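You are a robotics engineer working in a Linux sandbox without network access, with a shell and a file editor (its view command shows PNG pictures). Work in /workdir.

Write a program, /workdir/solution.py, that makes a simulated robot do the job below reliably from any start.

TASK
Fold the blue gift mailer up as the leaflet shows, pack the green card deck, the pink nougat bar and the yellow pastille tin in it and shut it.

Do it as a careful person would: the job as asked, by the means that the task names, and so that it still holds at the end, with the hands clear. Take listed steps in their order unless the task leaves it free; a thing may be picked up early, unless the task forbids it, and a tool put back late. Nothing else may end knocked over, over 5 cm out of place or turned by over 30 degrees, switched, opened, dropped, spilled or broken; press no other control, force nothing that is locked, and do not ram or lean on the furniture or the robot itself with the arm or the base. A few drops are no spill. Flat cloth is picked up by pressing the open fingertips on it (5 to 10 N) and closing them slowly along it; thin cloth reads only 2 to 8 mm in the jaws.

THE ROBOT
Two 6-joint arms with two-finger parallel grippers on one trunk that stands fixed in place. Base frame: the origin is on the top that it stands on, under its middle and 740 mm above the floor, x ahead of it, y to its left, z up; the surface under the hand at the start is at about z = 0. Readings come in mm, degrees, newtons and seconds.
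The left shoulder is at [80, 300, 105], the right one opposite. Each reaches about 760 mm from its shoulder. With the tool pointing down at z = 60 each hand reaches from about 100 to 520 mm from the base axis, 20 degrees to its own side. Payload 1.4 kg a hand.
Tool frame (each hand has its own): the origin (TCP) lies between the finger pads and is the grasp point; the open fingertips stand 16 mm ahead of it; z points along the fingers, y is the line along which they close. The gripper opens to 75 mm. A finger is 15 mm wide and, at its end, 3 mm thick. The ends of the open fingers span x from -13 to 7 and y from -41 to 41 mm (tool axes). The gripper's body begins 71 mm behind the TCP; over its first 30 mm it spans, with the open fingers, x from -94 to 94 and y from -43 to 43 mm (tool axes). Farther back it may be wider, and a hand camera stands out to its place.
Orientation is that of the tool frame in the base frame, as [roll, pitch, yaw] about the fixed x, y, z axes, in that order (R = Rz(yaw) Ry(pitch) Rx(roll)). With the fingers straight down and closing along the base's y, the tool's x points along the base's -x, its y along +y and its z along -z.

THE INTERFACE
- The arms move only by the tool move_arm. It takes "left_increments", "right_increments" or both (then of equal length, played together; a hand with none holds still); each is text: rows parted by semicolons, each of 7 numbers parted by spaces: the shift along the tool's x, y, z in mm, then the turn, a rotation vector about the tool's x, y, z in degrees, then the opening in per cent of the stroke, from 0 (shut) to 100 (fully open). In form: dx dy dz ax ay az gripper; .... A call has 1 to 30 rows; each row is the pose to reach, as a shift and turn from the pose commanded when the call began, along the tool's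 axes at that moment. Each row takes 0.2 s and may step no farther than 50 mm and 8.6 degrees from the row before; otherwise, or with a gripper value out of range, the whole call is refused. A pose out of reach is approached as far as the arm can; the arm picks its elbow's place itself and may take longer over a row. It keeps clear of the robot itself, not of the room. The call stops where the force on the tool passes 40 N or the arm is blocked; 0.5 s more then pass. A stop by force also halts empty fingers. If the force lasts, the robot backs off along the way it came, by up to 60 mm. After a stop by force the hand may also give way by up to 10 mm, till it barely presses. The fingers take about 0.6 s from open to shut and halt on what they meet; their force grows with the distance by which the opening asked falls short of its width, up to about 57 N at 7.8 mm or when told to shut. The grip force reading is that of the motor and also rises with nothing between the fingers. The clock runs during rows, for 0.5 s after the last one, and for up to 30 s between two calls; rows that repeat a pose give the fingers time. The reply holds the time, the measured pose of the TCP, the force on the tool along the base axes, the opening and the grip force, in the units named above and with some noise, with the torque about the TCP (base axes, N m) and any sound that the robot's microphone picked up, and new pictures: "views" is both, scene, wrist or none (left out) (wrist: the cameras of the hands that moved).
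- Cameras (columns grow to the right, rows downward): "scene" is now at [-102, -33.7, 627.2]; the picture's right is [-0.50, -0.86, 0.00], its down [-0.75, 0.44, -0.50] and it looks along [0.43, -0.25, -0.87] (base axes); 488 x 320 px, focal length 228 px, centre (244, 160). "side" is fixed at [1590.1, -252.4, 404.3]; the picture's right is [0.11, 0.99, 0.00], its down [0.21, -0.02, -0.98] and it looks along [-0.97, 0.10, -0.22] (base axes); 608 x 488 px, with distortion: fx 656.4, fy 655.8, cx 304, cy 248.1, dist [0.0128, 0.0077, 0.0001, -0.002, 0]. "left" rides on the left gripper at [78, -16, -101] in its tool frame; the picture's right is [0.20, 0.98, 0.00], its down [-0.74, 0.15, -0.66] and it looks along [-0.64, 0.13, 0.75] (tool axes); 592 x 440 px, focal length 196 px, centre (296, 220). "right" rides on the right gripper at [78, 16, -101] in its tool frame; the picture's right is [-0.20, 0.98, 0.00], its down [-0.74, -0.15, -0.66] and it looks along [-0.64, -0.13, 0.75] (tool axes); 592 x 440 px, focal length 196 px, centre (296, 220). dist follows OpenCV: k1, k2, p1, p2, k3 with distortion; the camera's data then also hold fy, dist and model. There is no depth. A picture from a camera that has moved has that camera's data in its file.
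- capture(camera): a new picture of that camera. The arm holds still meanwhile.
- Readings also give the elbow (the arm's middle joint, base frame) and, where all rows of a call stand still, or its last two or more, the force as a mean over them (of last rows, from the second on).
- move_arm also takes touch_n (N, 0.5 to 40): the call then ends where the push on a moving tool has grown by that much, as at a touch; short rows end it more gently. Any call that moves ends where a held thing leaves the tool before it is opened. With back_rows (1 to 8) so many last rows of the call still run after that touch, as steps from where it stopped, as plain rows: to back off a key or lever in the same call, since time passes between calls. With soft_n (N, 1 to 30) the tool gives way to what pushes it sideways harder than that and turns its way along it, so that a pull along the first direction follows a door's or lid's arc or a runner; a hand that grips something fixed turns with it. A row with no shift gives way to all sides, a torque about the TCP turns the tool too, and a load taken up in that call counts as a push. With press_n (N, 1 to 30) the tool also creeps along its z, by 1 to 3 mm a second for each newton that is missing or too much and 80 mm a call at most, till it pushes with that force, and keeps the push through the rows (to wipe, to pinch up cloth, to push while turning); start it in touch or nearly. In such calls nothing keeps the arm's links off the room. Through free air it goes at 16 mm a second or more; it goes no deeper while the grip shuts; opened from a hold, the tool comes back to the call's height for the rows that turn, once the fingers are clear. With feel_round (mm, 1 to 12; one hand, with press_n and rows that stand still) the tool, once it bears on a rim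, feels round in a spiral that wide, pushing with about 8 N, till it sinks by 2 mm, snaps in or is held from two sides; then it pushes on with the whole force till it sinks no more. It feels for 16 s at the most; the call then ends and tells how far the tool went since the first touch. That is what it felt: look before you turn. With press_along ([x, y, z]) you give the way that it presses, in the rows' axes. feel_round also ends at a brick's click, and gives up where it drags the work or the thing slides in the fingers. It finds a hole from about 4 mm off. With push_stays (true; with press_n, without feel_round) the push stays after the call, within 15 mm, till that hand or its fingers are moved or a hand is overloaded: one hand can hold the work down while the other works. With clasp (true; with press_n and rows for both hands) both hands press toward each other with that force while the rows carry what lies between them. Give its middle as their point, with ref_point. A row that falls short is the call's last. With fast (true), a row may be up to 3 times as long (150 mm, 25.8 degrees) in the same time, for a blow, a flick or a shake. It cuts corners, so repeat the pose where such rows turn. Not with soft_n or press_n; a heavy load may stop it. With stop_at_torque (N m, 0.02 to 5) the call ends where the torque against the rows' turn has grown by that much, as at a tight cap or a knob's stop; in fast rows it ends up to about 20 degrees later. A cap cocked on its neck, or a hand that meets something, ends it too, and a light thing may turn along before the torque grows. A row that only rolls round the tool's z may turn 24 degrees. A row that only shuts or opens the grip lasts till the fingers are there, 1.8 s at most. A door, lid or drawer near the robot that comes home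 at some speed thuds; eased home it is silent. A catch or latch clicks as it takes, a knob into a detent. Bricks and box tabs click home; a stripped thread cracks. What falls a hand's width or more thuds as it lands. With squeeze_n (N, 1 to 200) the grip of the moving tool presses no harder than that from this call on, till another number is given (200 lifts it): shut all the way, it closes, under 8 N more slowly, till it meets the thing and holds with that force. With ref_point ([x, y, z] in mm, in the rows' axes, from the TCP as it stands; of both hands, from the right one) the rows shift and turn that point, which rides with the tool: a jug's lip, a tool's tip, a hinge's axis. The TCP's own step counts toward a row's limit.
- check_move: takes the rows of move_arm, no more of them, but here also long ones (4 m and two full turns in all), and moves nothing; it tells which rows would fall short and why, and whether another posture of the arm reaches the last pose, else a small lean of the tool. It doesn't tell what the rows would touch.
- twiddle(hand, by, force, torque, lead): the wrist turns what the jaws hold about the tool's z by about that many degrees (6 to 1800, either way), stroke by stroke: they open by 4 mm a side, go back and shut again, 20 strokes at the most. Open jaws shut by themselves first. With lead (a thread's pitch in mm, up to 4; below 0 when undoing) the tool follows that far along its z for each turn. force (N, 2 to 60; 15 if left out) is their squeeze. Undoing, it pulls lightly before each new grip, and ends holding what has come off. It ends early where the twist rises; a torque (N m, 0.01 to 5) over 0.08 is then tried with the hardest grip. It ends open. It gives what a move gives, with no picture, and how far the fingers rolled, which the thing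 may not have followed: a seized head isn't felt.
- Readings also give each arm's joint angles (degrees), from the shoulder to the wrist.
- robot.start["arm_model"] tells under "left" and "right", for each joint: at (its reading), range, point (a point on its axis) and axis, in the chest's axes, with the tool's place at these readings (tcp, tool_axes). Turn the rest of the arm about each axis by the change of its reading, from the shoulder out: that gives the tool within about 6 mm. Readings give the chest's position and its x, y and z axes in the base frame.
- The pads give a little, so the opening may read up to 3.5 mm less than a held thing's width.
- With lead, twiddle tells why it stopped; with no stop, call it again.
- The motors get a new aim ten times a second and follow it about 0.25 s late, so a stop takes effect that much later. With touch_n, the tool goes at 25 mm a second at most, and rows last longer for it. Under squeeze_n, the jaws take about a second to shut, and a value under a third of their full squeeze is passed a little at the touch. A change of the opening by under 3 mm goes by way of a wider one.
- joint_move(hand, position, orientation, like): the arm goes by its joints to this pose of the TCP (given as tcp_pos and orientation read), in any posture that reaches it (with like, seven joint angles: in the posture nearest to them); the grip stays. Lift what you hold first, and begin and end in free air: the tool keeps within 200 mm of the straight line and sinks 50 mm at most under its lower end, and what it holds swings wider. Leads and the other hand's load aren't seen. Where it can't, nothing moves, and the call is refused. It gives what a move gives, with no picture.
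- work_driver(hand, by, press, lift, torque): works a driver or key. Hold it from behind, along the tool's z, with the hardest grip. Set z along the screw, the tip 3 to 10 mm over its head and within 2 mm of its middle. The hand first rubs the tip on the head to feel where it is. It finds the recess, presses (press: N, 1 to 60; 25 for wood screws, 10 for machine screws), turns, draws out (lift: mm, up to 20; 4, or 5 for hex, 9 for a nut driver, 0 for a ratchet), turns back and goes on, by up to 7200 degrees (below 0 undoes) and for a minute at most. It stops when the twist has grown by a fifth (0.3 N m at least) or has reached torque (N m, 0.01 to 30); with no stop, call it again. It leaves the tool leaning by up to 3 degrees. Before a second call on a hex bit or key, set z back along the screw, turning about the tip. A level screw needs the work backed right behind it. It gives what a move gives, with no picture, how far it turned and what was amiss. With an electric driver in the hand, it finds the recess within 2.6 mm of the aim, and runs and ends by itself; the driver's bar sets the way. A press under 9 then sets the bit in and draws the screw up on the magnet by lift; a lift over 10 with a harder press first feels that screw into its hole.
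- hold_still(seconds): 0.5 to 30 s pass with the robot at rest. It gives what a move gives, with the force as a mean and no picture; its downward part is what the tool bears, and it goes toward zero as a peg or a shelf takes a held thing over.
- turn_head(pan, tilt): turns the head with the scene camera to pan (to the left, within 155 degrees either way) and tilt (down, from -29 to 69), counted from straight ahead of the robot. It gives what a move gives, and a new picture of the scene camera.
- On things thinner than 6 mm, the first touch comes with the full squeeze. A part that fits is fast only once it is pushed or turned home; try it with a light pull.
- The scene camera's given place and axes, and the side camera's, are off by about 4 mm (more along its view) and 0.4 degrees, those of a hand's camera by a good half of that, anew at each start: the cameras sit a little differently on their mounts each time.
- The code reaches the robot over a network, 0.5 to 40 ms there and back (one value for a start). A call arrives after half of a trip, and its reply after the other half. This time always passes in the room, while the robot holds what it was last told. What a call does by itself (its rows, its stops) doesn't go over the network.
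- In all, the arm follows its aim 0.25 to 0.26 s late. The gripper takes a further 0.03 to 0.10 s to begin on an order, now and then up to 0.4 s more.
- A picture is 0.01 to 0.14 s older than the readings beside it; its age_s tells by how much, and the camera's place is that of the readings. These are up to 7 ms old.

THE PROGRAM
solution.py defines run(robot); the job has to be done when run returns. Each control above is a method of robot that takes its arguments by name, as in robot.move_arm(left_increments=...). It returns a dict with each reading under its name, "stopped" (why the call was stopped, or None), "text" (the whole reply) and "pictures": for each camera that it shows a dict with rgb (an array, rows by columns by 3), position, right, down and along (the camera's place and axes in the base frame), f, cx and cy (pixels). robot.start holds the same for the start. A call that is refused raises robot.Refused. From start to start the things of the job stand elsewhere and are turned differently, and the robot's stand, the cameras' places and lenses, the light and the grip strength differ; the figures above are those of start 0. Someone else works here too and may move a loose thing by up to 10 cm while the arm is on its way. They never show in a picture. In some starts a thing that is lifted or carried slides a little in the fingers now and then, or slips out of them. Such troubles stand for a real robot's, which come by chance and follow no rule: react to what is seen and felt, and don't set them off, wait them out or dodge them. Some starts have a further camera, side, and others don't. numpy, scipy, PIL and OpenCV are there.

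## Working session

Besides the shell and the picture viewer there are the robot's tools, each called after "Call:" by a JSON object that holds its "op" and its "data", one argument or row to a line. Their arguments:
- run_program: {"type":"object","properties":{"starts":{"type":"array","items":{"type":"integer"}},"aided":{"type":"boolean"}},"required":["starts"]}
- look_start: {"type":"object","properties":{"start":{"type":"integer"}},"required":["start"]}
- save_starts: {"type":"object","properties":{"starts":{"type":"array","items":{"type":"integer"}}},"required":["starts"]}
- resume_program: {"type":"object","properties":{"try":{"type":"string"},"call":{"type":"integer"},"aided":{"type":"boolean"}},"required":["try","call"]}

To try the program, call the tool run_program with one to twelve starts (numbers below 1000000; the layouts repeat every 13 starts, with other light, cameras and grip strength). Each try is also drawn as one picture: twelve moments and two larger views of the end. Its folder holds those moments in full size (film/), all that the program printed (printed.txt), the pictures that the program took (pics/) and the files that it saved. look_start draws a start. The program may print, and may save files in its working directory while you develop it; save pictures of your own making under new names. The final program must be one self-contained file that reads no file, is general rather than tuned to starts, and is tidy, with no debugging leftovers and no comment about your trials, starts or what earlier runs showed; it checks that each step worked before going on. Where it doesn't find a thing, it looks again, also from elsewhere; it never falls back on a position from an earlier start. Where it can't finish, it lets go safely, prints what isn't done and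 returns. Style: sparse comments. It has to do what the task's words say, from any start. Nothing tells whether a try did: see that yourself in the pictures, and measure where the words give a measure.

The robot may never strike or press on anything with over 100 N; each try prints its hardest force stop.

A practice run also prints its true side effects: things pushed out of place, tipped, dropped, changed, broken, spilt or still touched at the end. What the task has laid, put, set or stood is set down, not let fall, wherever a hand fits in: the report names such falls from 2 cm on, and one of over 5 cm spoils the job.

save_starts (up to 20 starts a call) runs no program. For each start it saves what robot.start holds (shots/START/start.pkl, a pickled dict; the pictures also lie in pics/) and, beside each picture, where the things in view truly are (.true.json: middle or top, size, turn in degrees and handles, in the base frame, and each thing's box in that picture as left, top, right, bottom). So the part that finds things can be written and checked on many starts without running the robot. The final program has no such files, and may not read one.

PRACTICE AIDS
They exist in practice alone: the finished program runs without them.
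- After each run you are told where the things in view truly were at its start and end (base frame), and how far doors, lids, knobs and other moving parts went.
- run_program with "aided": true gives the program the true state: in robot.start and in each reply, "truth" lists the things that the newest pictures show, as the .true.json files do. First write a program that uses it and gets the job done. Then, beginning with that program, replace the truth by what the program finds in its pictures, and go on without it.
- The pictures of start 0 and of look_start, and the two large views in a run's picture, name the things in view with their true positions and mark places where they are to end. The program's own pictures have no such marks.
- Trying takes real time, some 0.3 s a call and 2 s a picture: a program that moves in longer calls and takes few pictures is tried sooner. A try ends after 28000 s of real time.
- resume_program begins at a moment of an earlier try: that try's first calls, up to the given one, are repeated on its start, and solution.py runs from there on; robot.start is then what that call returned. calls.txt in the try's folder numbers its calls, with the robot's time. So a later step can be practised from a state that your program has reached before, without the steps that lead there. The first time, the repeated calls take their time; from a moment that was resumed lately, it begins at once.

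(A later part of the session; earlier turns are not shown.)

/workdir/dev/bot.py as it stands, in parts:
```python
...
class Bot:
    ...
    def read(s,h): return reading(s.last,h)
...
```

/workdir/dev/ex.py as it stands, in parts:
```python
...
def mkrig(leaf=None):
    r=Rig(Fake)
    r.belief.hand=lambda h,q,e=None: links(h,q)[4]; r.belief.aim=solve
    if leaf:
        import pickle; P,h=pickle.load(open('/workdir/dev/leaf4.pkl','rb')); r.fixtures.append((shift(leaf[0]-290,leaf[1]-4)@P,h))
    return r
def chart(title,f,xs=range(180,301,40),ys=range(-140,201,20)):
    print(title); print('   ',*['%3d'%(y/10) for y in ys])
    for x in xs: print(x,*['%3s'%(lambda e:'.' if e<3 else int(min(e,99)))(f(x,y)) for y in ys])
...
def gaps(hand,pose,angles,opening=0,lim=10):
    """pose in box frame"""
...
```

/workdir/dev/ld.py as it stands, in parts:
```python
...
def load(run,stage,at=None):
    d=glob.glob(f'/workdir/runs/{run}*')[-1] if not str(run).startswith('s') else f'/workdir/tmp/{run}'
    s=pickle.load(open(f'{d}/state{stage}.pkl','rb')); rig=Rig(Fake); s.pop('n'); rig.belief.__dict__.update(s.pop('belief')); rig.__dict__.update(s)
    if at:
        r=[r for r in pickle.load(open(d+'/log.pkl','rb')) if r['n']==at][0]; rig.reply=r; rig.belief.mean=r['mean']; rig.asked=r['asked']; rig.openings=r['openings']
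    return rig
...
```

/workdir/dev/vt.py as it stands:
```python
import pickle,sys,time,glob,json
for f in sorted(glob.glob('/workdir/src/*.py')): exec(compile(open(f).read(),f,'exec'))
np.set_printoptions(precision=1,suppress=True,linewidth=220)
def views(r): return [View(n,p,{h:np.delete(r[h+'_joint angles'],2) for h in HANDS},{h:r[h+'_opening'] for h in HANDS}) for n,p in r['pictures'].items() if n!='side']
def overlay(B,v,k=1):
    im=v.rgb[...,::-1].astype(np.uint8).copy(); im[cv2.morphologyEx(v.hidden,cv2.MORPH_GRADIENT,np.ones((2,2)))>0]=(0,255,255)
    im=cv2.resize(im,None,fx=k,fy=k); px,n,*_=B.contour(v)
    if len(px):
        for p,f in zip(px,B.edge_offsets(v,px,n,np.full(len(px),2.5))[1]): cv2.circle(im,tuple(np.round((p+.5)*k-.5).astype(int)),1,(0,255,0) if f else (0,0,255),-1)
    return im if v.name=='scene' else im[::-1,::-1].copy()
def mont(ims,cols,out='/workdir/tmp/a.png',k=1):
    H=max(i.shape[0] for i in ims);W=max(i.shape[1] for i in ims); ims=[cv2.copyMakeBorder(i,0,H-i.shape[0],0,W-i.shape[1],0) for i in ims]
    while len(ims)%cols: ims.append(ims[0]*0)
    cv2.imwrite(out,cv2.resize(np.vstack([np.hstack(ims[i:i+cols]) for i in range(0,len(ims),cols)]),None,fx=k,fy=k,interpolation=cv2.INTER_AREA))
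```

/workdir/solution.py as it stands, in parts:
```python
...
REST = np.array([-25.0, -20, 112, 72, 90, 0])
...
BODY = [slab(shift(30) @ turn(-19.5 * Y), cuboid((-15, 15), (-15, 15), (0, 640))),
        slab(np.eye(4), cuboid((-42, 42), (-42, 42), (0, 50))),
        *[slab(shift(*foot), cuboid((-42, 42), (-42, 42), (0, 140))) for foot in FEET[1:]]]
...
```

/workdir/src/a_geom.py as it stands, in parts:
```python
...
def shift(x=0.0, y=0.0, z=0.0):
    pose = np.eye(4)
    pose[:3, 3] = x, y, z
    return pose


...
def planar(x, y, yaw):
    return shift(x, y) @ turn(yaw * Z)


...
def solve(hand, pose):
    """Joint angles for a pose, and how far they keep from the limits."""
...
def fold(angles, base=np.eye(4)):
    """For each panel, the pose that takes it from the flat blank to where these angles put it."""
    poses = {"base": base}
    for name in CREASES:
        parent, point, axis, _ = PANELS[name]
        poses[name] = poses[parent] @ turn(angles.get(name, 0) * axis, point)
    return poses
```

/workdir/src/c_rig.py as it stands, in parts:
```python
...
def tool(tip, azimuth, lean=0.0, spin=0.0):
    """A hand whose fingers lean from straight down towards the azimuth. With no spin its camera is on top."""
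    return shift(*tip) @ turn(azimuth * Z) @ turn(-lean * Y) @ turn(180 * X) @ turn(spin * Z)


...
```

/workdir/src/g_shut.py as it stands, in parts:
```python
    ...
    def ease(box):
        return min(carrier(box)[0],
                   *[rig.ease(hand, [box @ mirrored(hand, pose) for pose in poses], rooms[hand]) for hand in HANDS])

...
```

View /workdir/runs/074_start3/film.png

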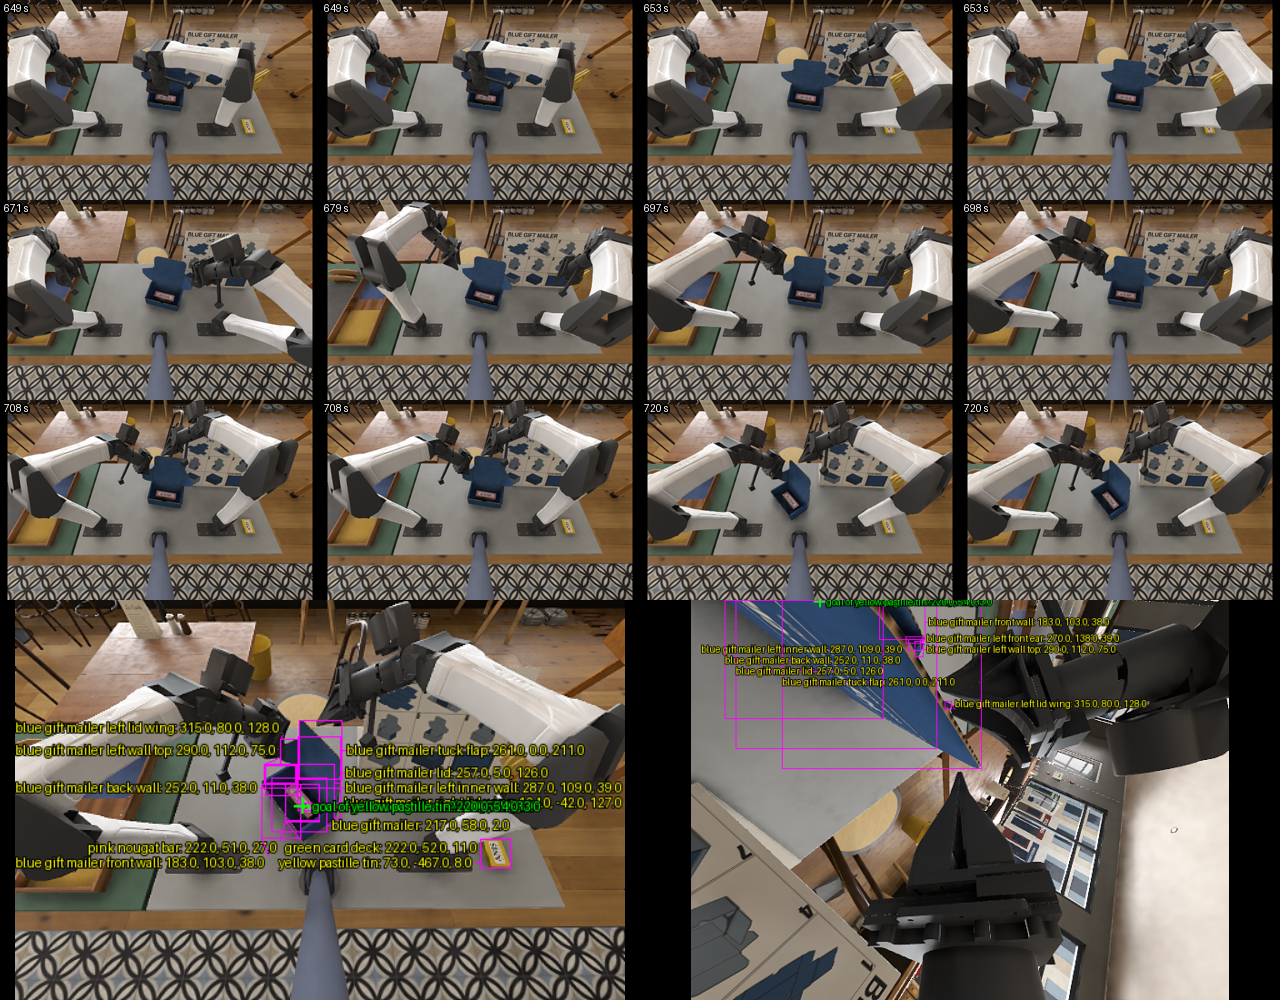

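```bash
cd /workdir; cat dev/ld.py; sed -n 1,137p src/a_geom.py; sed -n 178,223p src/a_geom.py
```

```text
exec(open('/workdir/dev/ex.py').read())
import pickle,glob
def load(run,stage,at=None):
    d=glob.glob(f'/workdir/runs/{run}*')[-1] if not str(run).startswith('s') else f'/workdir/tmp/{run}'
    s=pickle.load(open(f'{d}/state{stage}.pkl','rb')); rig=Rig(Fake); s.pop('n'); rig.belief.__dict__.update(s.pop('belief')); rig.__dict__.update(s)
    if at:
        r=[r for r in pickle.load(open(d+'/log.pkl','rb')) if r['n']==at][0]; rig.reply=r; rig.belief.mean=r['mean']; rig.asked=r['asked']; rig.openings=r['openings']
    return rig
def views_at(run,stage,n):
    rig=load(run,stage,n); r=rig.reply; st=[{h:f(h) for h in HANDS} for f in(rig.joints,rig.width)]
    return rig,[rig.belief.mount(View(k,p,*st,r['more']['loads'])) for k,p in r['pictures'].items()]
"""Folds the blue gift mailer, packs the deck, the nougat bar and the tin in it and shuts it.

Lengths are in mm, angles in degrees and poses are 4 x 4 matrices. A hand's pose is that of the
point between its fingertips. The mailer's frame lies under the middle of its base, with x towards
its right wall and y towards its lid.
"""
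import contextlib
import itertools
import re
from collections import namedtuple

import cv2
import numpy as np
from numpy.linalg import inv, norm
from scipy import ndimage
from scipy.optimize import minimize
from scipy.spatial.transform import Rotation

X, Y, Z = np.eye(3)
HANDS = ("left", "right")
SIGN = {"left": -1, "right": 1}
OTHER = {"left": "right", "right": "left"}


class Trouble(Exception):
    """A step that did not work."""


# ---------------------------------------------------------------- geometry

def sin(deg):
    return np.sin(np.radians(deg))


def cos(deg):
    return np.cos(np.radians(deg))


def heading(v):
    return np.degrees(np.arctan2(v[1], v[0]))


def wrap(deg):
    return (deg + 180) % 360 - 180


def shift(x=0.0, y=0.0, z=0.0):
    pose = np.eye(4)
    pose[:3, 3] = x, y, z
    return pose


def turn(vector, about=None):
    pose = np.eye(4)
    pose[:3, :3] = cv2.Rodrigues(np.radians(np.asarray(vector, float)))[0]
    if about is not None:
        pose[:3, 3] = about - pose[:3, :3] @ about
    return pose


def turn_of(pose):
    return Rotation.from_matrix(pose[:3, :3]).as_rotvec(degrees=True)


def planar(x, y, yaw):
    return shift(x, y) @ turn(yaw * Z)


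def apply(pose, points):
    return np.asarray(points, float) @ pose[:3, :3].T + pose[:3, 3]


def blend(a, b, share):
    pose = a @ turn(share * turn_of(inv(a) @ b))
    pose[:3, 3] += share * (b[:3, 3] - a[:3, 3])
    return pose


def cuboid(xs, ys, zs):
    return np.array(list(itertools.product(xs, ys, zs)), float)


def to_segment(points, a, b):
    share = np.clip((points - a) @ (b - a) / ((b - a) @ (b - a)), 0, 1)
    return norm(points - a - share[:, None] * (b - a), axis=1)


# ---------------------------------------------------------------- the arms

LOW = np.array([-148.0, -88, 2, -88, 2, -118])
HIGH = np.array([173.0, 118, 175, 88, 178, 118])
UPPER, FORE, WRIST = 264.0, np.array([-60.0, 0, 245]), 74.0
WRIST_TO_TIP = np.array([45.0, 0, 182.3])
TIP_TO_TCP = shift(-1, 0, -16)
STROKE = 75.0
MAST = [(30 * X, 600 * Z - 182 * X, 21), (0 * Z, 80 * Z, 36)]
# Sections of a finger: z, least x and thickness.
FINGER = [(0, -5, 1.5), (-16, -15, 3.5), (-27, -25, 5.5), (-56, -57, 16), (-70, -93, 21), (-80, -93, 21)]
# Spheres round the camera, the wrist and the housing, which the robot keeps off its own body.
BULK = np.array([(77, 0, -117, 38), (-45, 0, -180, 42)]
                + [(x, s * y, -86, 32) for x, y in ((-75, 34), (-45, 48), (-10, 32)) for s in (1, -1)], float)


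def shoulder(hand):
    return np.array([60.0, -300 * SIGN[hand], 105.1])


def links(hand, q):
    """Poses of the shoulder, elbow, forearm's end, wrist and fingertips."""
    s = SIGN[hand]
    chain = [shift(*shoulder(hand)) @ turn(s * q[0] * Z) @ shift(20) @ turn(q[1] * Y)]
    chain.append(chain[-1] @ shift(z=UPPER) @ turn(q[2] * Y))
    chain.append(chain[-1] @ shift(*FORE) @ turn(q[3] * Y))
    chain.append(chain[-1] @ shift(z=WRIST))
    chain.append(chain[-1] @ turn(s * (q[4] - 90) * X) @ turn(s * q[5] * Z) @ shift(*WRIST_TO_TIP))
    return chain


def solve(hand, pose):
    """Joint angles for a pose, and how far they keep from the limits."""
    s = SIGN[hand]
    wrist = apply(pose, -WRIST_TO_TIP) - shoulder(hand)
    swing = heading(wrist)
    back = turn(-swing * Z)
    rest = back @ pose
    pitch = heading(rest[[2, 0], 2]) % 360
    rest = turn(-pitch * Y) @ rest
    side = heading([rest[2, 2], -rest[1, 2]])
    roll = heading((turn(-side * X) @ rest)[:2, 0])
    x, _, z = apply(back, wrist) - [20 + WRIST * sin(pitch), 0, WRIST * cos(pitch)]
    span, fore = np.hypot(x, z), norm(FORE)
    bend = np.degrees(np.arccos(np.clip((span ** 2 - UPPER ** 2 - fore ** 2) / (2 * UPPER * fore), -1, 1)))
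    lift = heading([z, x]) - heading([UPPER + fore * cos(bend), fore * sin(bend)])
    elbow = bend - heading(FORE[[2, 0]])
    q = np.array([s * swing, lift, elbow, pitch - lift - elbow, 90 + s * side, s * roll])
    return q, min((q - LOW).min(), (HIGH - q).min(), (UPPER + fore - 6 - span) / 2)



# ---------------------------------------------------------------- the mailer

CARD = 3.0
PIVOT = CARD / 2


def make_panels():
    """name: parent, point on the crease, axis of the crease, outline in the flat blank."""
    def whole(half):
        return half + [(-x, y) for x, y in half[::-1]]

    ear = [(90, 57), (135, 56.5), (140, 61), (140, 108), (117, 124), (90, 124.5)]
    wing = [(82, 129), (95, 131), (108, 136), (120, 144.5), (133, 156), (146.5, 172), (146.5, 202.5), (82, 225)]
    tuck = [(79.5, 231.6), (79.5, 273), (77.5, 283), (72.5, 290.5), (65, 295.7), (56, 297.5)]
    panels = {"base": (None, (0, 0), X, whole([(93, -54), (93, 54)])),
              "front": ("base", (0, -54), -X, whole([(90, -127), (90, -54)])),
              "back": ("base", (0, 54), X, whole([(90, 54), (90, 127)])),
              "lid": ("back", (0, 127), X, whole([(83, 127), (83, 231.6)])),
              "tuck": ("lid", (0, 231.6), X, whole(tuck))}
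    for side, s in SIGN.items():
        for name, parent, outline in (
                ("front ear", "front", [(x, -y) for x, y in ear[::-1]]),
                ("back ear", "back", ear),
                ("wing", "lid", wing),
                ("outer", "base", [(93, -54), (166.4, -54), (166.4, 54), (93, 54)]),
                ("top", f"{side} outer", [(166.4, -51), (173, -51), (173, 51), (166.4, 51)]),
                ("inner", f"{side} top", [(173, -51), (243.5, -48), (243.5, 48), (173, 51)])):
            panels[f"{side} {name}"] = (parent, (s * outline[0][0], 0), -s * Y, [(s * x, y) for x, y in outline[::s]])
    return {name: (parent, np.array([*point, PIVOT]), axis, np.array([(x, y, PIVOT) for x, y in outline]))
            for name, (parent, point, axis, outline) in panels.items()}


PANELS = make_panels()
CREASES = list(PANELS)[1:]
ITEMS = {"green card deck": (88, 57, 16), "pink nougat bar": (115, 36, 16), "yellow pastille tin": (75, 50, 16)}


def fold(angles, base=np.eye(4)):
    """For each panel, the pose that takes it from the flat blank to where these angles put it."""
    poses = {"base": base}
    for name in CREASES:
        parent, point, axis, _ = PANELS[name]
        poses[name] = poses[parent] @ turn(angles.get(name, 0) * axis, point)
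    return poses
```

```bash
cd /workdir; cat > tmp/t1.py <<'E'
exec(open('/workdir/dev/ld.py').read())
rig=load('074',18)
A=dict(rig.belief.angles)
def on_tuck(angle,al,spin,x=58,y=272):
    return fold({**A,"tuck":angle})["tuck"] @ UPRIGHT @ tool((x,0,y-127),180,al,spin)
room=rig.room('right',20,BODY,REST,floor=0)
for spin in (0,180):
  for al in (45,60,75,90,105):
    P=[on_tuck(a,al,spin) for a in (0,40,80,118)]; P.append(P[0]@shift(z=-45))
    res=[]
    for x in range(160,341,30):
      for y in range(-120,181,30):
        for yaw in range(-170,-39,15):
            e=rig.ease('right',[planar(x,y,yaw)@p for p in P],room)
            if e>8: res.append((x,y,yaw,round(e)))
    res.sort(key=lambda r:np.hypot(r[0]-250,r[1])+3*abs(r[2]+90))
    print(spin,al,len(res),res[:6])
E
time python tmp/t1.py
```

```text
0 45 0 []
0 60 0 []
0 75 0 []
0 90 0 []
0 105 0 []
180 45 0 []
180 60 0 []
180 75 36 [(310, 120, -95, 8), (310, 120, -80, 10), (340, 120, -95, 12), (280, 150, -95, 11), (310, 150, -95, 14), (250, 150, -80, 9)]
180 90 195 [(250, 30, -95, 12), (280, 0, -95, 10), (280, 30, -95, 12), (250, 60, -95, 12), (310, 0, -95, 10), (220, 60, -95, 8)]
180 105 45 [(280, 90, -125, 9), (190, 150, -110, 9), (250, 120, -125, 11), (280, 120, -125, 10), (160, 150, -110, 10), (310, 120, -125, 9)]
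real	0m20.130s
user	0m20.117s
sys	0m0.082s
```

```bash
cd /workdir; wc dev/sim.py; cat dev/sim.py | cut -c1-260
```

```text
  209   968 18170 dev/sim.py
"""Local stand-in for the robot API: my own rough MuJoCo model, for catching geometry and logic errors."""
import sys,json,glob,pickle,time,mujoco
exec(open('/workdir/src/a_geom.py').read())
from scipy.spatial import ConvexHull
np.set_printoptions(precision=1,suppress=True,linewidth=200)
fmt=lambda v:' '.join('%.6g'%x for x in np.ravel(v))
def faces(V):
    H=ConvexHull(V); out=[]
    for e in np.unique(H.equations.round(4),axis=0):
        P=V[abs(V@e[:3]+e[3])<.15]; c=P.mean(0); a=P[0]-c; b=np.cross(e[:3],a)
        if len(P)>2: out.append((P[np.argsort(np.arctan2((P-c)@b,(P-c)@a))],e[:3]))
    return out
TABLE={1:(540,-520),2:(535,-570),3:(535,-590),4:(490,-440),6:(545,-600),9:(540,-580),10:(535,-490),11:(535,-400)}
EDGE={0:(420,-50),5:(440,-42),7:(430,-47),8:(440,-42),12:(400,-47)}
def layout(k):
    T={}
    for f in glob.glob(f'/workdir/shots/{k}/pics/*.true.json'):
        for t in json.load(open(f))['things']:
            if 'size' in t and 'centre' in t: T[t['name']]=[*t['centre'][:2],t['yaw']]
    if k in TABLE: x,y=TABLE[k]; T['table']=[x-310,y+530,90]
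    else: x,a=EDGE[k]; T['table']=[*apply(planar(x,0,a),[60,-310,0])[:2],a]; T['mailer leaflet']=[*apply(planar(30,-165,a),[-210,-96,0])[:2],a+180]
    return T
class Sim:
    Refused=type('Refused',(Exception,),{})
    def __init__(s,seed,err=1.,mu=1.2,mut=.5,soft=.09,keep=.57,jit=0):
        s.rng=r=np.random.default_rng(seed); s.L=L=layout(seed%13); st=pickle.load(open(f'/workdir/shots/{seed%13}/start.pkl','rb')); s.G=[]; meshes=[]; s.soft=soft; s.keep=keep
        for n in list(ITEMS)+['blue gift mailer']: L[n]=L[n]+jit*r.uniform(-1,1,3)*([12,12,180] if n in ITEMS else [6,6,2])
        def geom(body,V,col,kind,name,mass=.05,mu=mut,edge=None):
            i=len(s.G); s.G.append((body,faces(V),col,edge,name)); meshes.append(f'<mesh name="m{i}" vertex="{fmt(V/1000)}"/>')
            ct,ca={'L':(1,2|4|8),'R':(2,1|4|8),'card':(4,15),'room':(8,7),'none':(0,0)}[kind]
            return f'<geom name="{name}#{i}" type="mesh" mesh="m{i}" mass="{mass}" contype="{ct}" conaffinity="{ca}" friction="{mu} .003 .0001" condim="{4 if mu>1 else 3}"/>'
        W=geom('world',apply(planar(*L['table']),cuboid((-530,530),(-310,310),(-30,0))),(165,163,156),'none','tablev')
        W+=f'<geom name="table#" type="box" size=".53 .31 .015" pos="{fmt([L["table"][0]/1000,L["table"][1]/1000,-.015])}" euler="0 0 {np.radians(L["table"][2])}" contype="8" conaffinity="7" friction="{mut}"/>'
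        W+=geom('world',apply(planar(*L['mailer leaflet']),[(x,y,z) for x in(-210,210) for y,z in((-96,0),(96,0),(96,240),(78.4,249))]),(170,162,148),'room','leaflet')
        for x,y in itertools.product((-134,0,134),(48,138,222)): W+=geom('world',apply(planar(*L['mailer leaflet'])@shift(y=-96)@turn(55*X),cuboid((x-40,x+40),(y-28,y+28),(0,1))),(70,90,125),'none','ink')
        W+=geom('world',np.array([p+[14*cos(a),14*sin(a),4] for p in(20*X,np.array([-175,0,580])) for a in range(0,360,45)]),(95,103,125),'room','mast')
        s.E={}; act=''
        for h in HANDS:
            g=SIGN[h]; k=h[0].upper(); s.E[h]=E=dict(dq=r.normal(0,[.6,.8,.8,1.8,1.5,1.5])*err,cam=shift(*r.normal(0,1.4,3)*err)@turn(r.normal(0,.15,3)*err))
            Z0=np.array([0,0,0,0,90,0.]); C=links(h,Z0); A=arm_shapes(h,Z0); loc=lambda i,j:apply(inv(C[j]),A[i])*[.85,.85,1]; dark=(62,62,62)
            H=hand_shapes(h,0); fing=''
            for j,d in enumerate((1,-1)):
                fing+=f'<body name="{h}f{j}" gravcomp="1"><joint name="{h}f{j}" type="slide" axis="0 {d} 0" range="-.001 .0385" damping="60" armature="1"/>'+geom(f'{h}f{j}',H[2*j][:12],dark,k,k+'fin',.02,mu)+geom(f'{h}f{j}',H[2*j][8:],dark,k,k+'fin',.02,mu)+ge
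            hand=f'<body name="{h}tip" gravcomp="1" pos="{fmt(WRIST_TO_TIP/1000)}">'+''.join(geom(h+'tip',V,dark,k,k+n,m,mu) for V,n,m in zip(H[4:],('hous','cyl','cam','stalk'),(.25,.4,.05,.01)))+fing+'</body>'
            spec=[(shoulder(h)+r.normal(0,[8,4,4])*err,g*Z,''),([20,0,0],Y,geom(h+'1',loc(0,0),(225,220,215),k,k+'upper',1)),([0,0,UPPER],Y,geom(h+'2',loc(1,1),dark,k,k+'elbow',.4)+geom(h+'2',loc(2,1),(225,220,215),k,k+'fore',.6)),(FORE,Y,geom(h+'3',loc(3,2),d
            W+=geom('world',A[4],dark,'none','foot')
            for i,(p,a,ge) in enumerate(spec):
                W+=f'<body name="{h}{i}" gravcomp="1" pos="{fmt(np.array(p)/1000)}" euler="{fmt(r.normal(0,.002,3)*err)}"><joint name="{h}{i}" axis="{fmt(a)}" armature=".03" frictionloss="{[.5,.5,.5,.08,.04,.04][i]}"/>'+(ge or '<inertial pos="0 0 0" mass=".1" 
                kp=[300,400,440,17,14,12][i]; act+=f'<position joint="{h}{i}" kp="{kp}" kv="{kp*.08}"/>'
            W+='</body>'*6; act+=f'<position joint="{h}f0" kp="29000" forcerange="-114 114"/>'
        def panel(n):
            V=PANELS[n][3]; area=cv2.contourArea(V[:,:2].astype(np.float32))
            x=geom(n,np.vstack([V-[0,0,1.5],V+[0,0,1.5]]),(52,92,145),'card',n,area*4.5e-7,edge=(140,125,105))
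            if 'inner' in n:
                for y in(-29,29): x+=geom(n,cuboid(np.array([243,246])*SIGN[n.split()[0]],(y-10,y+10),(0,3)),(230,230,230),'none','tab',1e-6)
            for c in CREASES:
                if PANELS[c][0]==n: x+=f'<body name="{c}"><joint name="{c}" pos="{fmt(PANELS[c][1]/1000)}" axis="{fmt(PANELS[c][2])}" range="-1.6 2.46" damping=".004" armature="4e-5"/>'+panel(c)+'</body>'
            return x
        free=lambda n,p,g:f'<body name="{n}" pos="{p[0]/1000} {p[1]/1000} 0" euler="0 0 {np.radians(p[2])}"><freejoint name="{n}"/>{g}</body>'
        W+=free('base',L['blue gift mailer'],panel('base'))
        for (n,z),col,m in zip(ITEMS.items(),((25,100,60),(215,135,155),(215,175,50)),(.09,.07,.05)):
            W+=free(n,L[n],geom(n,cuboid((-.5,.5),(-.5,.5),(0,1))*z,col,'card',n.split()[-1],m)+geom(n,cuboid((-.4,.4),(-.3,.3),(.9,1.02))*z,(225,222,210),'none','label',1e-5))
        ex=''.join(f'<exclude body1="{h} outer" body2="{h} inner"/>' for h in HANDS); eq=''.join(f'<joint joint1="{h}f0" joint2="{h}f1" solref=".004 1"/>' for h in HANDS)
        s.m=m=mujoco.MjModel.from_xml_string(f'<mujoco><compiler angle="radian" boundinertia="1e-9"/><option timestep=".002" integrator="implicitfast" cone="elliptic" impratio="10" noslip_iterations="2"><flag multiccd="enable"/></option><default><geom solref="
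        s.d=d=mujoco.MjData(m); s.names=[m.geom(i).name.split('#')[0] for i in range(m.ngeom)]
        s.qi={h:[m.joint(f'{h}{i}').qposadr[0] for i in range(6)] for h in HANDS}; s.cj=[m.joint(c).id for c in CREASES]; s.cq=m.jnt_qposadr[s.cj]; s.cd=m.jnt_dofadr[s.cj]
        s.wid=np.array([np.ptp(PANELS[c][3]@abs(PANELS[c][2])) for c in CREASES])/100; s.rest=np.zeros(16); s.peak=np.zeros(16); s.lock={h:False for h in HANDS}
        s.cmd={};s.q={};s.g={};s.qf={};s.gf={}
        for h in HANDS:
            T=shift(*st[h+'_tcp_pos']); T[:3,:3]=Rotation.from_euler('xyz',st[h+'_orientation'],degrees=True).as_matrix(); s.cmd[h]=T; s.q[h]=solve(h,T@inv(TIP_TO_TCP))[0]; s.qf[h]=s.q[h].copy(); s.g[h]=s.gf[h]=75.
            d.qpos[s.qi[h]]=s.rad(h,s.q[h]); d.joint(h+'f0').qpos=d.joint(h+'f1').qpos=.0375
        s.head=list(st['head pan, tilt']); s.f=st['pictures']['scene']['f']; s.herr=shift(*r.normal(0,[2,2,4])*err)@turn(r.normal(0,.25,3)*err)
        s.F={h:np.zeros(3) for h in HANDS}; s.hits={}; s.sound=[]; s.calls=0; s.npic=0; s.frames=[]; s.film=None; s.worst=0
        mujoco.mj_forward(m,d); s.run(.3); s.start=s.reply(['scene','left','right'])
    def rad(s,h,q): return np.radians(q-[0,0,0,0,90,0]+s.E[h]['dq'])
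    def readq(s,h): return np.degrees(s.d.qpos[s.qi[h]])+[0,0,0,0,90,0]-s.E[h]['dq']
    def body(s,n):
        b=s.d.body(n); T=shift(*b.xpos*1000); T[:3,:3]=b.xmat.reshape(3,3); return T
    def angles(s): return dict(zip(CREASES,np.degrees(s.d.qpos[s.cq])))
    def tick(s):
        if not hasattr(s,'slick') and s.peak[CREASES.index('back')]>2:
            s.slick=1
            for i in range(s.m.ngeom):
                if s.m.geom_friction[i,0]>1: s.m.geom_friction[i,0]=.7 if 'fin' in s.m.geom(i).name else .5
        m,d=s.m,s.d; th=d.qpos[s.cq]; s.peak=np.maximum(s.peak,abs(th)); y=.148
        k=np.where(s.peak<y,.5,.074/(.45*s.peak+.081))
        lo=np.sign(th)*np.maximum(abs(th)-y,0)*.49; s.rest=np.where(th>0,np.maximum(s.rest,lo-(s.rest<0)*.5),np.minimum(s.rest,lo+(s.rest>0)*.5))
        s.rest+=np.where((s.peak>y)&(.61*(th-.148)>s.rest),.61*(th-.148)-s.rest,0)*.02/1.5
        for c,j in zip(CREASES,s.cj):
            if 'ear' in c: m.jnt_range[j,1]=2.95
        m.jnt_stiffness[s.cj]=k*s.wid; m.qpos_spring[s.cq]=s.rest; m.dof_frictionloss[s.cd]=.002*s.wid
        for h in HANDS:
            b=d.body(h+' inner'); Ti=s.body(h+' inner'); B=s.body('base'); p=apply(inv(B)@Ti,[SIGN[h]*243.5,0,1.5])
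            if not s.lock[h] and abs(abs(p[0])-86.4)<2.5 and p[2]<6.5: s.lock[h]=True; s.sound.append('a click')
            if s.lock[h]:
                for c in('outer','top','inner'): i=CREASES.index(f'{h} {c}'); m.jnt_stiffness[s.cj[i]]=3; m.qpos_spring[s.cq[i]]=np.pi/2
        for i,h in enumerate(HANDS):
            s.qf[h]+=(s.q[h]-s.qf[h])*.2; s.gf[h]+=np.clip(s.g[h]-s.gf[h],-2.5,2.5)
            d.ctrl[7*i:7*i+6]=s.rad(h,s.qf[h]); d.ctrl[7*i+6]=(s.gf[h]-(6 if s.gf[h]<.1 else 0))/2000
        mujoco.mj_step(m,d,10)
        f=np.zeros(6); F={'L':np.zeros(3),'R':np.zeros(3)}; tot={}; s.Tq={'L':np.zeros(3),'R':np.zeros(3)}; tcp={h[0].upper():(s.body(h+'tip')@TIP_TO_TCP)[:3,3]/1000 for h in HANDS}
        for i,(a,b) in enumerate(d.contact.geom):
            a,b=s.names[a],s.names[b]
            if a[0] in 'LR' or b[0] in 'LR' or 'leaflet' in(a,b) or 'mast' in(a,b):
                mujoco.mj_contactForce(m,d,i,f); w=d.contact.frame[i].reshape(3,3).T@f[:3]; key='-'.join(sorted((a,b))); tot[key]=tot.get(key,0)+w*(1 if a<b else -1)
                if a[0] in F: F[a[0]]-=w; s.Tq[a[0]]-=np.cross(d.contact.pos[i]-tcp[a[0]],w)
                if b[0] in F: F[b[0]]+=w; s.Tq[b[0]]+=np.cross(d.contact.pos[i]-tcp[b[0]],w)
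        for k,w in tot.items(): s.hits[k]=max(s.hits.get(k,0),norm(w))
        for h in HANDS: s.F[h]+=(F[h[0].upper()]-s.F[h])*.4
        if s.film and d.time>=s.film[0]: s.film[0]+=s.film[1]; s.frames.append((d.time,d.qpos.copy()))
    def run(s,t,to=None,limit=None):
        a={h:s.q[h].copy() for h in to or {}}; n=max(1,round(t/.02))
        for i in range(n):
            for h in a: s.q[h]=a[h]+(to[h]-a[h])*(i+1)/n
            s.tick()
            for h in limit or {}:
                if norm(s.F[h])>40 or norm(s.F[h]-limit[h][0])>limit[h][1]: s.worst=max(s.worst,norm(s.F[h])); return h
    def camera(s,c):
        if c=='scene':
            pan,tilt=s.head; T=shift(-160,0,660)@turn(pan*Z)@shift(67,0,-33)@turn(tilt*Y); T[:3,:3]=T[:3,:3]@np.array([-Y,-Z,X]).T; return T,T@s.herr,s.f,488,320
        g=SIGN[c]; M=shift(77,16*g,-117); M[:3,:3]=Rotation.from_matrix(np.array([[-.2*g,.98,0],[-.74,-.15*g,-.66],[-.64,-.13*g,.75]]).T).as_matrix()
        return links(c,s.readq(c))[4]@M,s.body(c+'tip')@M@s.E[c]['cam'],195.9,592,440
    def draw(s,T,f,w,h,skip='',k=2):
        f,w,h=f*k,w*k,h*k; im=np.full((h,w,3),(130,95,60),np.uint8); zb=np.zeros((h,w),np.float32); V=inv(T); light=V[:3,:3]@np.array([.3,.4,.87])
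        U=((np.arange(w)-w/2+.5)/f).astype(np.float32); Vv=((np.arange(h)-h/2+.5)/f).astype(np.float32)
        for body,F,col,edge,name in s.G:
            if name in skip: continue
            M=V@s.body(body); R,t=M[:3,:3],M[:3,3]
            for P,n0 in F:
                n=R@n0; dd=n@(R@P[0]+t)
                if dd>-1e-3: continue
                P=P@R.T+t; z=P[:,2]-8
                if z.max()<0: continue
                if z.min()<0:
                    o=[]
                    for i in range(len(P)):
                        if z[i-1]*z[i]<0: o.append(P[i-1]+(P[i]-P[i-1])*z[i-1]/(z[i-1]-z[i]))
                        if z[i]>=0: o.append(P[i])
                    P=np.array(o)
                u=P[:,:2]/P[:,2:]*f+[w/2-.5,h/2-.5]; x0,y0=np.maximum(np.ceil(u.min(0)),0).astype(int); x1,y1=np.minimum(u.max(0)+1,[w,h]).astype(int)
                if x1<=x0 or y1<=y0: continue
                a=u; b=np.roll(u,-1,0); ys=np.arange(y0,y1)[:,None]; tt=(ys-a[:,1])/(b[:,1]-a[:,1]+1e-9); xs=a[:,0]+tt*(b[:,0]-a[:,0]); ok=(tt>=0)&(tt<=1); xx=np.arange(x0,x1)
                mk=(xx>=np.where(ok,xs,1e9).min(1)[:,None])&(xx<=np.where(ok,xs,-1e9).max(1)[:,None])
                q=(n/dd).astype(np.float32); iz=q[0]*U[x0:x1]+(q[1]*Vv[y0:y1]+q[2])[:,None]; Zs=zb[y0:y1,x0:x1]; mk&=iz>Zs; Zs[mk]=iz[mk]
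                im[y0:y1,x0:x1][mk]=np.array(edge if edge and abs(n0[2])<.5 else col)*(.72+.3*n@light)
        return cv2.resize(im,None,fx=1/k,fy=1/k,interpolation=cv2.INTER_AREA)
    def picture(s,c):
        T,Tt,f,w,h=s.camera(c); k=c[0].upper(); s.npic+=1
        im=cv2.GaussianBlur(s.draw(Tt,f,w,h,(k+'cam',k+'stalk')),(0,0),.5)+s.rng.normal(0,2,(h,w,3))
        return dict(rgb=im.clip(0,255).astype(np.uint8),position=T[:3,3],right=T[:3,0],down=T[:3,1],along=T[:3,2],f=f,cx=w/2,cy=h/2)
    def truth(s):
        o=[dict(name='blue gift mailer '+c,now=a) for c,a in s.angles().items()]
        for n in['base',*ITEMS]:
            T=s.body(n); o.append(dict(name='blue gift mailer' if n=='base' else n,centre=apply(T,[0,0,1.5 if n=='base' else 8]).round(1).tolist(),yaw=round(float(heading(T[:,0])),1),tilt=round(np.degrees(np.arccos(min(1,T[2,2]))))))
        return o
    def reply(s,cams=(),stopped=None,**more):
        o=dict(stopped=stopped,clock=s.d.time,pictures={c:s.picture(c) for c in cams},truth=s.truth(),**more); s.calls+=1
        for h in HANDS:
            q=s.readq(h); T=links(h,q)[4]@TIP_TO_TCP
            o.update({h+'_tcp_pos':T[:3,3].round(1).tolist(),h+'_orientation':Rotation.from_matrix(T[:3,:3]).as_euler('xyz',degrees=True).round(1).tolist(),h+'_joint angles':np.insert(q,2,0).round(1).tolist(),
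              h+'_wrist_torque':(s.Tq[h[0].upper()]+s.rng.normal(0,.03,3)).round(2).tolist(),h+'_contact_force':(s.F[h]+s.rng.normal(0,1.2,3)).round(1).tolist(),h+'_opening':max(0,round(float(s.d.joint(h+'f0').qpos[0]+s.d.joint(h+'f1').qpos[0])*1000,1))})
        if s.sound: o['sound']=', '.join(s.sound)
        o['text']=o.get('sound',''); s.sound=[]; return o
    def move_arm(s,views=None,touch_n=None,squeeze_n=None,press_n=None,**k):
        rows={h:np.array([r.split() for r in k.pop(h+'_increments').split(';')],float) for h in HANDS if h+'_increments' in k}; assert not k,k
        n={len(r) for r in rows.values()}; assert len(n)==1 and max(n)<=30; n=max(n); c0=dict(s.cmd); more={}; stop=None; lim={h:(s.F[h].copy(),touch_n or 99) for h in rows}
        for h,r in rows.items():
            P=[np.eye(4)]+[shift(*x[:3])@turn(x[3:6]) for x in r]
            for a,b in zip(P,P[1:]):
                if norm((b-a)[:3,3])>50 or norm(turn_of(inv(a)@b))>8.6: raise s.Refused('row too long')
            if r[:,6].min()<0 or r[:,6].max()>100: raise s.Refused('grip')
            if squeeze_n: s.m.actuator_forcerange[7*HANDS.index(h)+6]=[-2*min(57,squeeze_n),114]
        for i in range(n):
            to={}; t=.2
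            for h,r in rows.items():
                if press_n: c0[h]=shift(*s.cmd[h][:3,2]*.2*(press_n+2+s.F[h]@s.cmd[h][:3,2]))@c0[h]
                T=c0[h]@shift(*r[i,:3])@turn(r[i,3:6]); q,mg=solve(h,T@inv(TIP_TO_TCP))
                gg=balls_gap(guard_balls(h,q),guard_balls(OTHER[h],s.q[OTHER[h]]))
                if mg<0 or body_gap(h,q)<-6 or gg<-2: more[h+' hand out of reach, approached as far as the arm can']=f'row {i+1} q {q} gap {body_gap(h,q):.0f} other {gg:.0f}'; continue
                dist=norm((T-s.cmd[h])[:3,3]); t=max(t,abs(q-s.q[h]).max()/100,dist/25 if touch_n else 0)
                if abs(T-s.cmd[h]).max()<1e-3: t=max(t,abs(r[i,6]*.75-s.g[h])/110)
                s.cmd[h]=T; to[h]=q; s.g[h]=r[i,6]*.75
            lg=lambda h,q:norm(np.maximum(abs(apply(inv(planar(*s.L['mailer leaflet'])@shift(y=-96)@turn(55*X)@shift(0,152,-60))@links(h,q)[3],(-55,0,10)))-(210,152,60),0))
            for h in to:
                if lg(h,to[h])<min(48,lg(h,s.q[h])): stop=h+' blocked'
            stop=stop or s.run(t,to,lim)
            if stop or more: break
        if stop:
            for h in rows: s.q[h]=s.readq(h); s.cmd[h]=links(h,s.q[h])[4]@TIP_TO_TCP
        s.run(.5)
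        return s.reply({'both':['scene',*rows],'scene':['scene'],'wrist':list(rows)}.get(views,[]),stop and f'stopped in row {i+1} ({stop} hand): force',**more)
    def joint_move(s,hand,position,orientation,like=None):
        T=shift(*position); T[:3,:3]=Rotation.from_euler('xyz',orientation,degrees=True).as_matrix(); q,mg=solve(hand,T@inv(TIP_TO_TCP))
        if mg<0: raise s.Refused('no posture')
        s.cmd[hand]=T; s.run(.4+abs(q-s.q[hand]).max()/50,{hand:q}); s.run(.5); return s.reply()
    def check_move(s,**k): return {'text':'every row is in reach'}
    def capture(s,camera): return s.reply([camera])
    def hold_still(s,seconds): s.run(seconds); return s.reply()
    def turn_head(s,pan,tilt): s.head=[pan,tilt]; s.run(1); return s.reply(['scene'])
    def view(s,eye,at,f=420,w=400,h=300):
        z=np.array(at,float)-eye; z/=norm(z); x=np.cross(z,Z); x/=norm(x); T=shift(*eye); T[:3,:3]=np.array([x,np.cross(z,x),z]).T
        return s.draw(T,f,w,h,('mast','Lupper','Rupper','Lelbow','Relbow','Lfore','Rfore'),1)
if __name__=='__main__':
    o=[]
    for k in(3,12):
        s=Sim(k); t=time.time(); s.run(5); print(time.time()-t); t=time.time(); s.picture('left'); print(time.time()-t,s.truth()[-4:],s.hits)
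        st=pickle.load(open(f'/workdir/shots/{k}/start.pkl','rb')); print(st['pictures']['scene']['position'],s.start['pictures']['scene']['position'])
        o.append(np.hstack([s.start['pictures']['scene']['rgb'],st['pictures']['scene']['rgb'],cv2.resize(s.start['pictures']['right']['rgb'],(430,320))]))
    cv2.imwrite('/workdir/tmp/a.png',np.vstack(o)[...,::-1])
```

```bash
cd /workdir; ./so 3 16 40 160
```

```text
(no output)
```

```bash
cd /workdir; cat dev/ex.py | cut -c1-220; grep -n "def place_near" -A32 src/f_sides.py; grep -n "def bring" -B2 -A42 src/e_fold.py
```

```text
exec(open('/workdir/dev/vt.py').read())
class Fake: start={**{h+'_joint angles':np.insert(REST,2,0) for h in HANDS},**{h+'_opening':0 for h in HANDS}}
def mkrig(leaf=None):
    r=Rig(Fake)
    r.belief.hand=lambda h,q,e=None: links(h,q)[4]; r.belief.aim=solve
    if leaf:
        import pickle; P,h=pickle.load(open('/workdir/dev/leaf4.pkl','rb')); r.fixtures.append((shift(leaf[0]-290,leaf[1]-4)@P,h))
    return r
def chart(title,f,xs=range(180,301,40),ys=range(-140,201,20)):
    print(title); print('   ',*['%3d'%(y/10) for y in ys])
    for x in xs: print(x,*['%3s'%(lambda e:'.' if e<3 else int(min(e,99)))(f(x,y)) for y in ys])
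from scipy.spatial import ConvexHull
np.set_printoptions(precision=1,suppress=True,linewidth=200)
DENSE={n:(lambda e:np.vstack([e.mean(0)+(e-e.mean(0))*f for f in (1,.85,.7,.55,.4,.25,.1)]))(SAMPLES[OWNERS==k]) for k,n in enumerate(PANELS)}
_H={}
def hands_gap(a,b): return (norm(apply(a,BULK[:,:3])[:,None]-apply(b,BULK[:,:3]),axis=2)-BULK[:,3]-BULK[:,3:]).min()
def gaps(hand,pose,angles,opening=0,lim=10):
    """pose in box frame"""
    if (hand,opening) not in _H: _H[hand,opening]=[ConvexHull(s).equations for s in hand_shapes(hand,opening)]
    P=fold(angles,inv(pose)); o={}
    for n,e in DENSE.items():
        p=apply(P[n],e)
        for part,E in zip(('fin','heel','fin','heel','palm','wrist','cam','brk'),_H[hand,opening]):
            g=(p@E[:,:3].T+E[:,3]).max(1).min()-1.5; k=part+'-'+''.join(w[0] for w in n.split()) if ' ' in n else part+'-'+n
            if g<min(lim,o.get(k,99)): o[k]=int(round(g))
    return o
29:def place_near(rig, usual, ease, enough=15):
30-    """A free pose of the mailer that weighs ease of work against the distance from the usual x, y and yaw."""
31-    places = [box for reach in np.array([(25, 35, 10), (45, 80, 20), (80, 170, 35)])
32-              for box in free_places(rig, rig.belief.angles, PANELS["base"][3], 250, usual - reach, usual + reach)]
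33-    scored = []
34-    for box in sorted(places, key=lambda box: way_length(box, planar(*usual))):
35-        cost = way_length(box, planar(*usual)) / 20
36-        if any(score >= enough - cost for score, _ in scored):
37-            break
38-        scored.append((min(enough, ease(box)) - cost, box))
39-    return rig.best(scored, lambda pair: pair[0], enough)[1][1]
40-
41-
42-def work_place(rig, hand, usual, poses, later_ease=lambda box: np.inf):
43-    """A pose of the mailer near the usual one at which a hand reaches its poses while the other holds it."""
44-    def ease(box):
45-        least, grip = grip_ease(rig, holder, [box], belief.angles["front"], SIDE_GRIPS)
46-        held = belief.aim(holder, on_wall(holder, box, belief.angles["front"], grip))[0]
47-        return min(least, later_ease(box), rig.ease(hand, poses(box), rig.room(hand, 0, rig.fixtures, held, -30)))
48-
49-    belief, holder = rig.belief, OTHER[hand]
50-    return place_near(rig, sided(hand, usual), ease)
51-
52-
53-def on_ear(hand, wall, angles, angle):
54-    """The hand's pose in the mailer's frame that holds an ear at this angle."""
55-    attitude = tool((0, 0, 0), *[np.interp(angle, (0, 80, 168), values) for values in zip(*EAR_ATTITUDES[wall])])
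56-    ear, spot = f"right {wall} ear", (126, 86 if wall == "back" else -88)
57-    return mirrored(hand, against([ear], {**own(hand, angles), ear: angle}, spot, attitude))
58-
59-
60-def fold_ear(rig, hand, wall):
61-    belief, ear = rig.belief, f"{hand} {wall} ear"
234-
235-
236:def bring(rig, hand, place, later=(), grips=FRONT_GRIPS):
237-    """Takes the mailer by its front wall to a place and keeps hold of it."""
238-    way = slide_way(rig, place)[4::4]
239-    hold = take_front(rig, hand, [*way, *later], grips)
240-    rig.go(hand, *map(hold, way))
241-    rig.belief.expect_box(place, 5)
242-    check(rig, "scene", hand)
243-    return holding(rig, hand)
244-
245-
246-def get_under_lid(rig):
247-    """Tilts the blank by its front wall so that the left fingertips fit under the lid."""
248-    place = lid_place(rig)
249-    hold = bring(rig, "right", place, [place @ TILT])
250-    box = rig.belief.box
251-    rig.travel("left", box @ shift(-38, 0, 20) @ LID_ENTRY, 0)
252-    rig.go("right", hold(box @ TILT))
253-    rig.go("left", Step(box @ shift(-33) @ LID_ENTRY), Step(box @ LID_ENTRY, speed=60))
254-    rig.go("right", hold(box @ shift(-5)))
255-    let_go(rig, "right")
256-
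257-
258-def pin_down(rig, pin, opening=0):
259-    rig.travel("right", shift(z=25) @ rig.belief.box @ pin, opening)
260-    rig.go("right", Step(shift(z=6) @ rig.belief.box @ pin))
261-    rig.press("right", rig.belief.box @ pin, CARD, 18)
262-
263-
264-def swing_back(rig, behind, most, least):
265-    """Bends the back wall to the most angle with the left hand and lets it spring back, to the least or more."""
266-    belief = rig.belief
267-    _, most = rig.best(range(most, most - 16, -3), lambda back: rig.ease("left", [behind(rig, belief.box, back)]), 6)
268-    there, home = ([Step(behind(rig, belief.box, back)) for back in np.linspace(*ends, 8)]
269-                   for ends in ((belief.angles["back"] + 5, most), (most, least - 7)))
270-    rig.go("left", *there, Step(wait=4), *home)
271-    rig.go("right", Step(rig.pose("right")), Step(shift(z=30) @ rig.pose("right")))
272-    for crease in ("lid", "left wing", "right wing"):
273-        belief.expect(crease, belief.angles[crease], 8)
274-    if gauge(rig, "back", (0, 100), "scene", *HANDS) < least:
275-        raise Trouble("the back wall does not stay up")
276-
277-
278-def lift_lid(rig):
```

```bash
cd /workdir; cat > tmp/t1.py <<'E'
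exec(open('/workdir/dev/ld.py').read())
rig=mkrig()
A=dict(load('074',18).belief.angles); A.update({'left wing':0,'right wing':0,'tuck':0})
def on_tuck(angle,al,x=58,y=276):
    return fold({**A,"tuck":angle})["tuck"] @ UPRIGHT @ tool((x,0,y-127),180,al,180)
def on_w(angle,lean,x,z): return fold({**A, "right wing": angle})["right wing"] @ UPRIGHT @ tool((x, 0, z), 180, lean, 180)
for lean,x,z in ((46,110,62),(46,126,58),(52,126,58),(58,126,58),(64,126,58)):
    print(lean,x,[(t,gaps('right',on_w(a,lean,x,z),{**A,'tuck':t,'right wing':a},3,12)) for a in (95,) for t in (55,75)])
room=rig.room('right',20,BODY,REST,floor=0)
for lean in (46,55):
    P=[on_w(a,lean,126,58) for a in (0,50,95)]; P.append(P[0]@shift(z=-55))
    chart('wing %d'%lean,lambda x,y:rig.ease('right',[planar(x,y,-90)@p for p in P],room),range(220,341,30),range(-100,141,20))
for al,x in((85,58),(90,58),(90,48),(95,48)):
    P=[on_tuck(a,al,x) for a in (0,40,80,120)]; P.append(P[0]@shift(z=x-100))
    print(gaps('right',P[3],{**A,'tuck':120},3,14),gaps('right',P[0],A,3,14))
    chart('tuck %d %d'%(al,x),lambda x,y:rig.ease('right',[planar(x,y,-90)@p for p in P],room),range(220,341,30),range(-100,141,20))
    print([solve('right',planar(260,0,-90)@p)[0].round() for p in P[::3]+P[4:]])
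E
time python tmp/t1.py | sed "s/'fin-rw': -\?[0-9]*, //g"
```

```text
46 110 [(55, {'fin-tuck': -6, 'heel-tuck': -7, 'palm-tuck': 1, 'fin-rw': 0}), (75, {'fin-tuck': -6, 'heel-tuck': -9, 'palm-tuck': 8, 'fin-rw': 0})]
46 126 [(55, {'fin-tuck': -1, 'heel-tuck': -7, 'palm-tuck': 9, 'fin-rw': 0}), (75, {'fin-tuck': -4, 'heel-tuck': -4, 'fin-rw': 0})]
52 126 [(55, {'fin-tuck': 2, 'heel-tuck': -4, 'fin-rw': 0}), (75, {'fin-tuck': -6, 'heel-tuck': 0, 'fin-rw': 0})]
58 126 [(55, {'fin-tuck': 5, 'heel-tuck': 4, 'fin-rw': 0}), (75, {'fin-tuck': -4, 'heel-tuck': 4, 'fin-rw': 0})]
64 126 [(55, {'heel-tuck': 11, 'fin-rw': 0}), (75, {'fin-tuck': -1, 'heel-tuck': 7, 'fin-rw': 0})]
wing 46
    -10  -8  -6  -4  -2   0   2   4   6   8  10  12  14
220   .   .   .   .   .  12  21  30  39  38  35  30  25
250   .   .   .   .   .  10  19  27  35  42  41  37  31
280   .   .   .   .   .   7  15  23  30  37  43  42  36
310   .   .   .   .   .   3  10  17  24  30  36  41  39
340   .   .   .   .   .   .   3  10  16  22  27  31  35
wing 55
    -10  -8  -6  -4  -2   0   2   4   6   8  10  12  14
220   .   .   .   .   .  10  23  36  47  44  40  36  31
250   .   .   .   .   .  10  22  33  45  55  51  46  41
280   .   .   .   .   .   8  19  30  41  51  60  55  49
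310   .   .   .   .   .   5  15  25  35  45  54  62  56
340   .   .   .   .   .   .   9  19  28  37  46  53  59
{'fin-tuck': 0, 'palm-rw': 11} {'fin-tuck': 0}
tuck 85 58
    -10  -8  -6  -4  -2   0   2   4   6   8  10  12  14
220   .   .   .   .   .   .   .   .   3   4   6   8  10
250   .   .   .   .   .   .   .   .   3   5   8  10  11
280   .   .   .   .   .   .   .   3   5   8  10  12  12
310   .   .   .   .   .   .   .   6   9  11  13  12  12
340   .   .   .   .   .   .   6  10  13  14  14  13  13
[array([ 13.,  -9., 126.,  -4.,  13., -16.]), array([  20.,    3.,  172.,  -90.,   25., -109.]), array([  5.,  -7., 116.,  33.,   6., -45.])]
{'fin-tuck': 0, 'palm-rw': 7} {'fin-tuck': 0}
tuck 90 58
    -10  -8  -6  -4  -2   0   2   4   6   8  10  12  14
220   .   .   .   .   .   .   .   4   8   8   8   8   8
250   .   .   .   .   .   3   8   8   8   8   8   8   8
280   .   .   .   .   .   .   8   8   8   8   8   8   8
310   .   .   .   .   .   .   8   8   8   8   8   8   8
340   .   .   .   .   .   .   7   8   8   8   8   8   8
[array([ 12.,  -8., 135., -37.,  12.,   6.]), array([  17.,   -1.,  169.,  -78.,   17., -114.]), array([  4.,  -9., 136., -37.,   4.,   6.])]
{'fin-tuck': 0, 'heel-rw': 14, 'palm-rw': 7} {'fin-tuck': 0, 'cam-rw': 10}
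tuck 90 48
    -10  -8  -6  -4  -2   0   2   4   6   8  10  12  14
220   .   .   .   .   .   .   .   6   8   8   8   8   8
250   .   .   .   .   .   3   8   8   8   8   8   8   8
280   .   .   .   .   .   .   8   8   8   8   8   8   8
310   .   .   .   .   .   .   8   8   8   8   8   8   8
340   .   .   .   .   .   .   7   8   8   8   8   8   8
[array([ 14.,  -7., 134., -37.,  14.,   6.]), array([  20.,   -0.,  168.,  -78.,   20., -114.]), array([  4.,  -9., 136., -37.,   4.,   6.])]
{'fin-tuck': 0, 'heel-rw': 9, 'palm-rw': 1} {'fin-tuck': 0, 'cam-rw': 2}
tuck 95 48
    -10  -8  -6  -4  -2   0   2   4   6   8  10  12  14
220   .   .   .   .   .   .   .   .   .   3   4   4   4
250   .   .   .   .   .   .   .   .   .   .   3   3   4
280   .   .   .   .   .   .   .   .   .   .   .   .   3
310   .   .   .   .   .   .   .   .   .   .   .   .   .
340   .   .   .   .   .   .   .   .   .   .   .   .   .
[array([ 13.,  -2., 140., -68.,  15.,  26.]), array([  18.,   -4.,  164.,  -61.,   13., -122.]), array([   3.,    9.,  140., -114.,    6.,   61.])]
real	0m1.628s
user	0m1.733s
sys	0m0.050s
```

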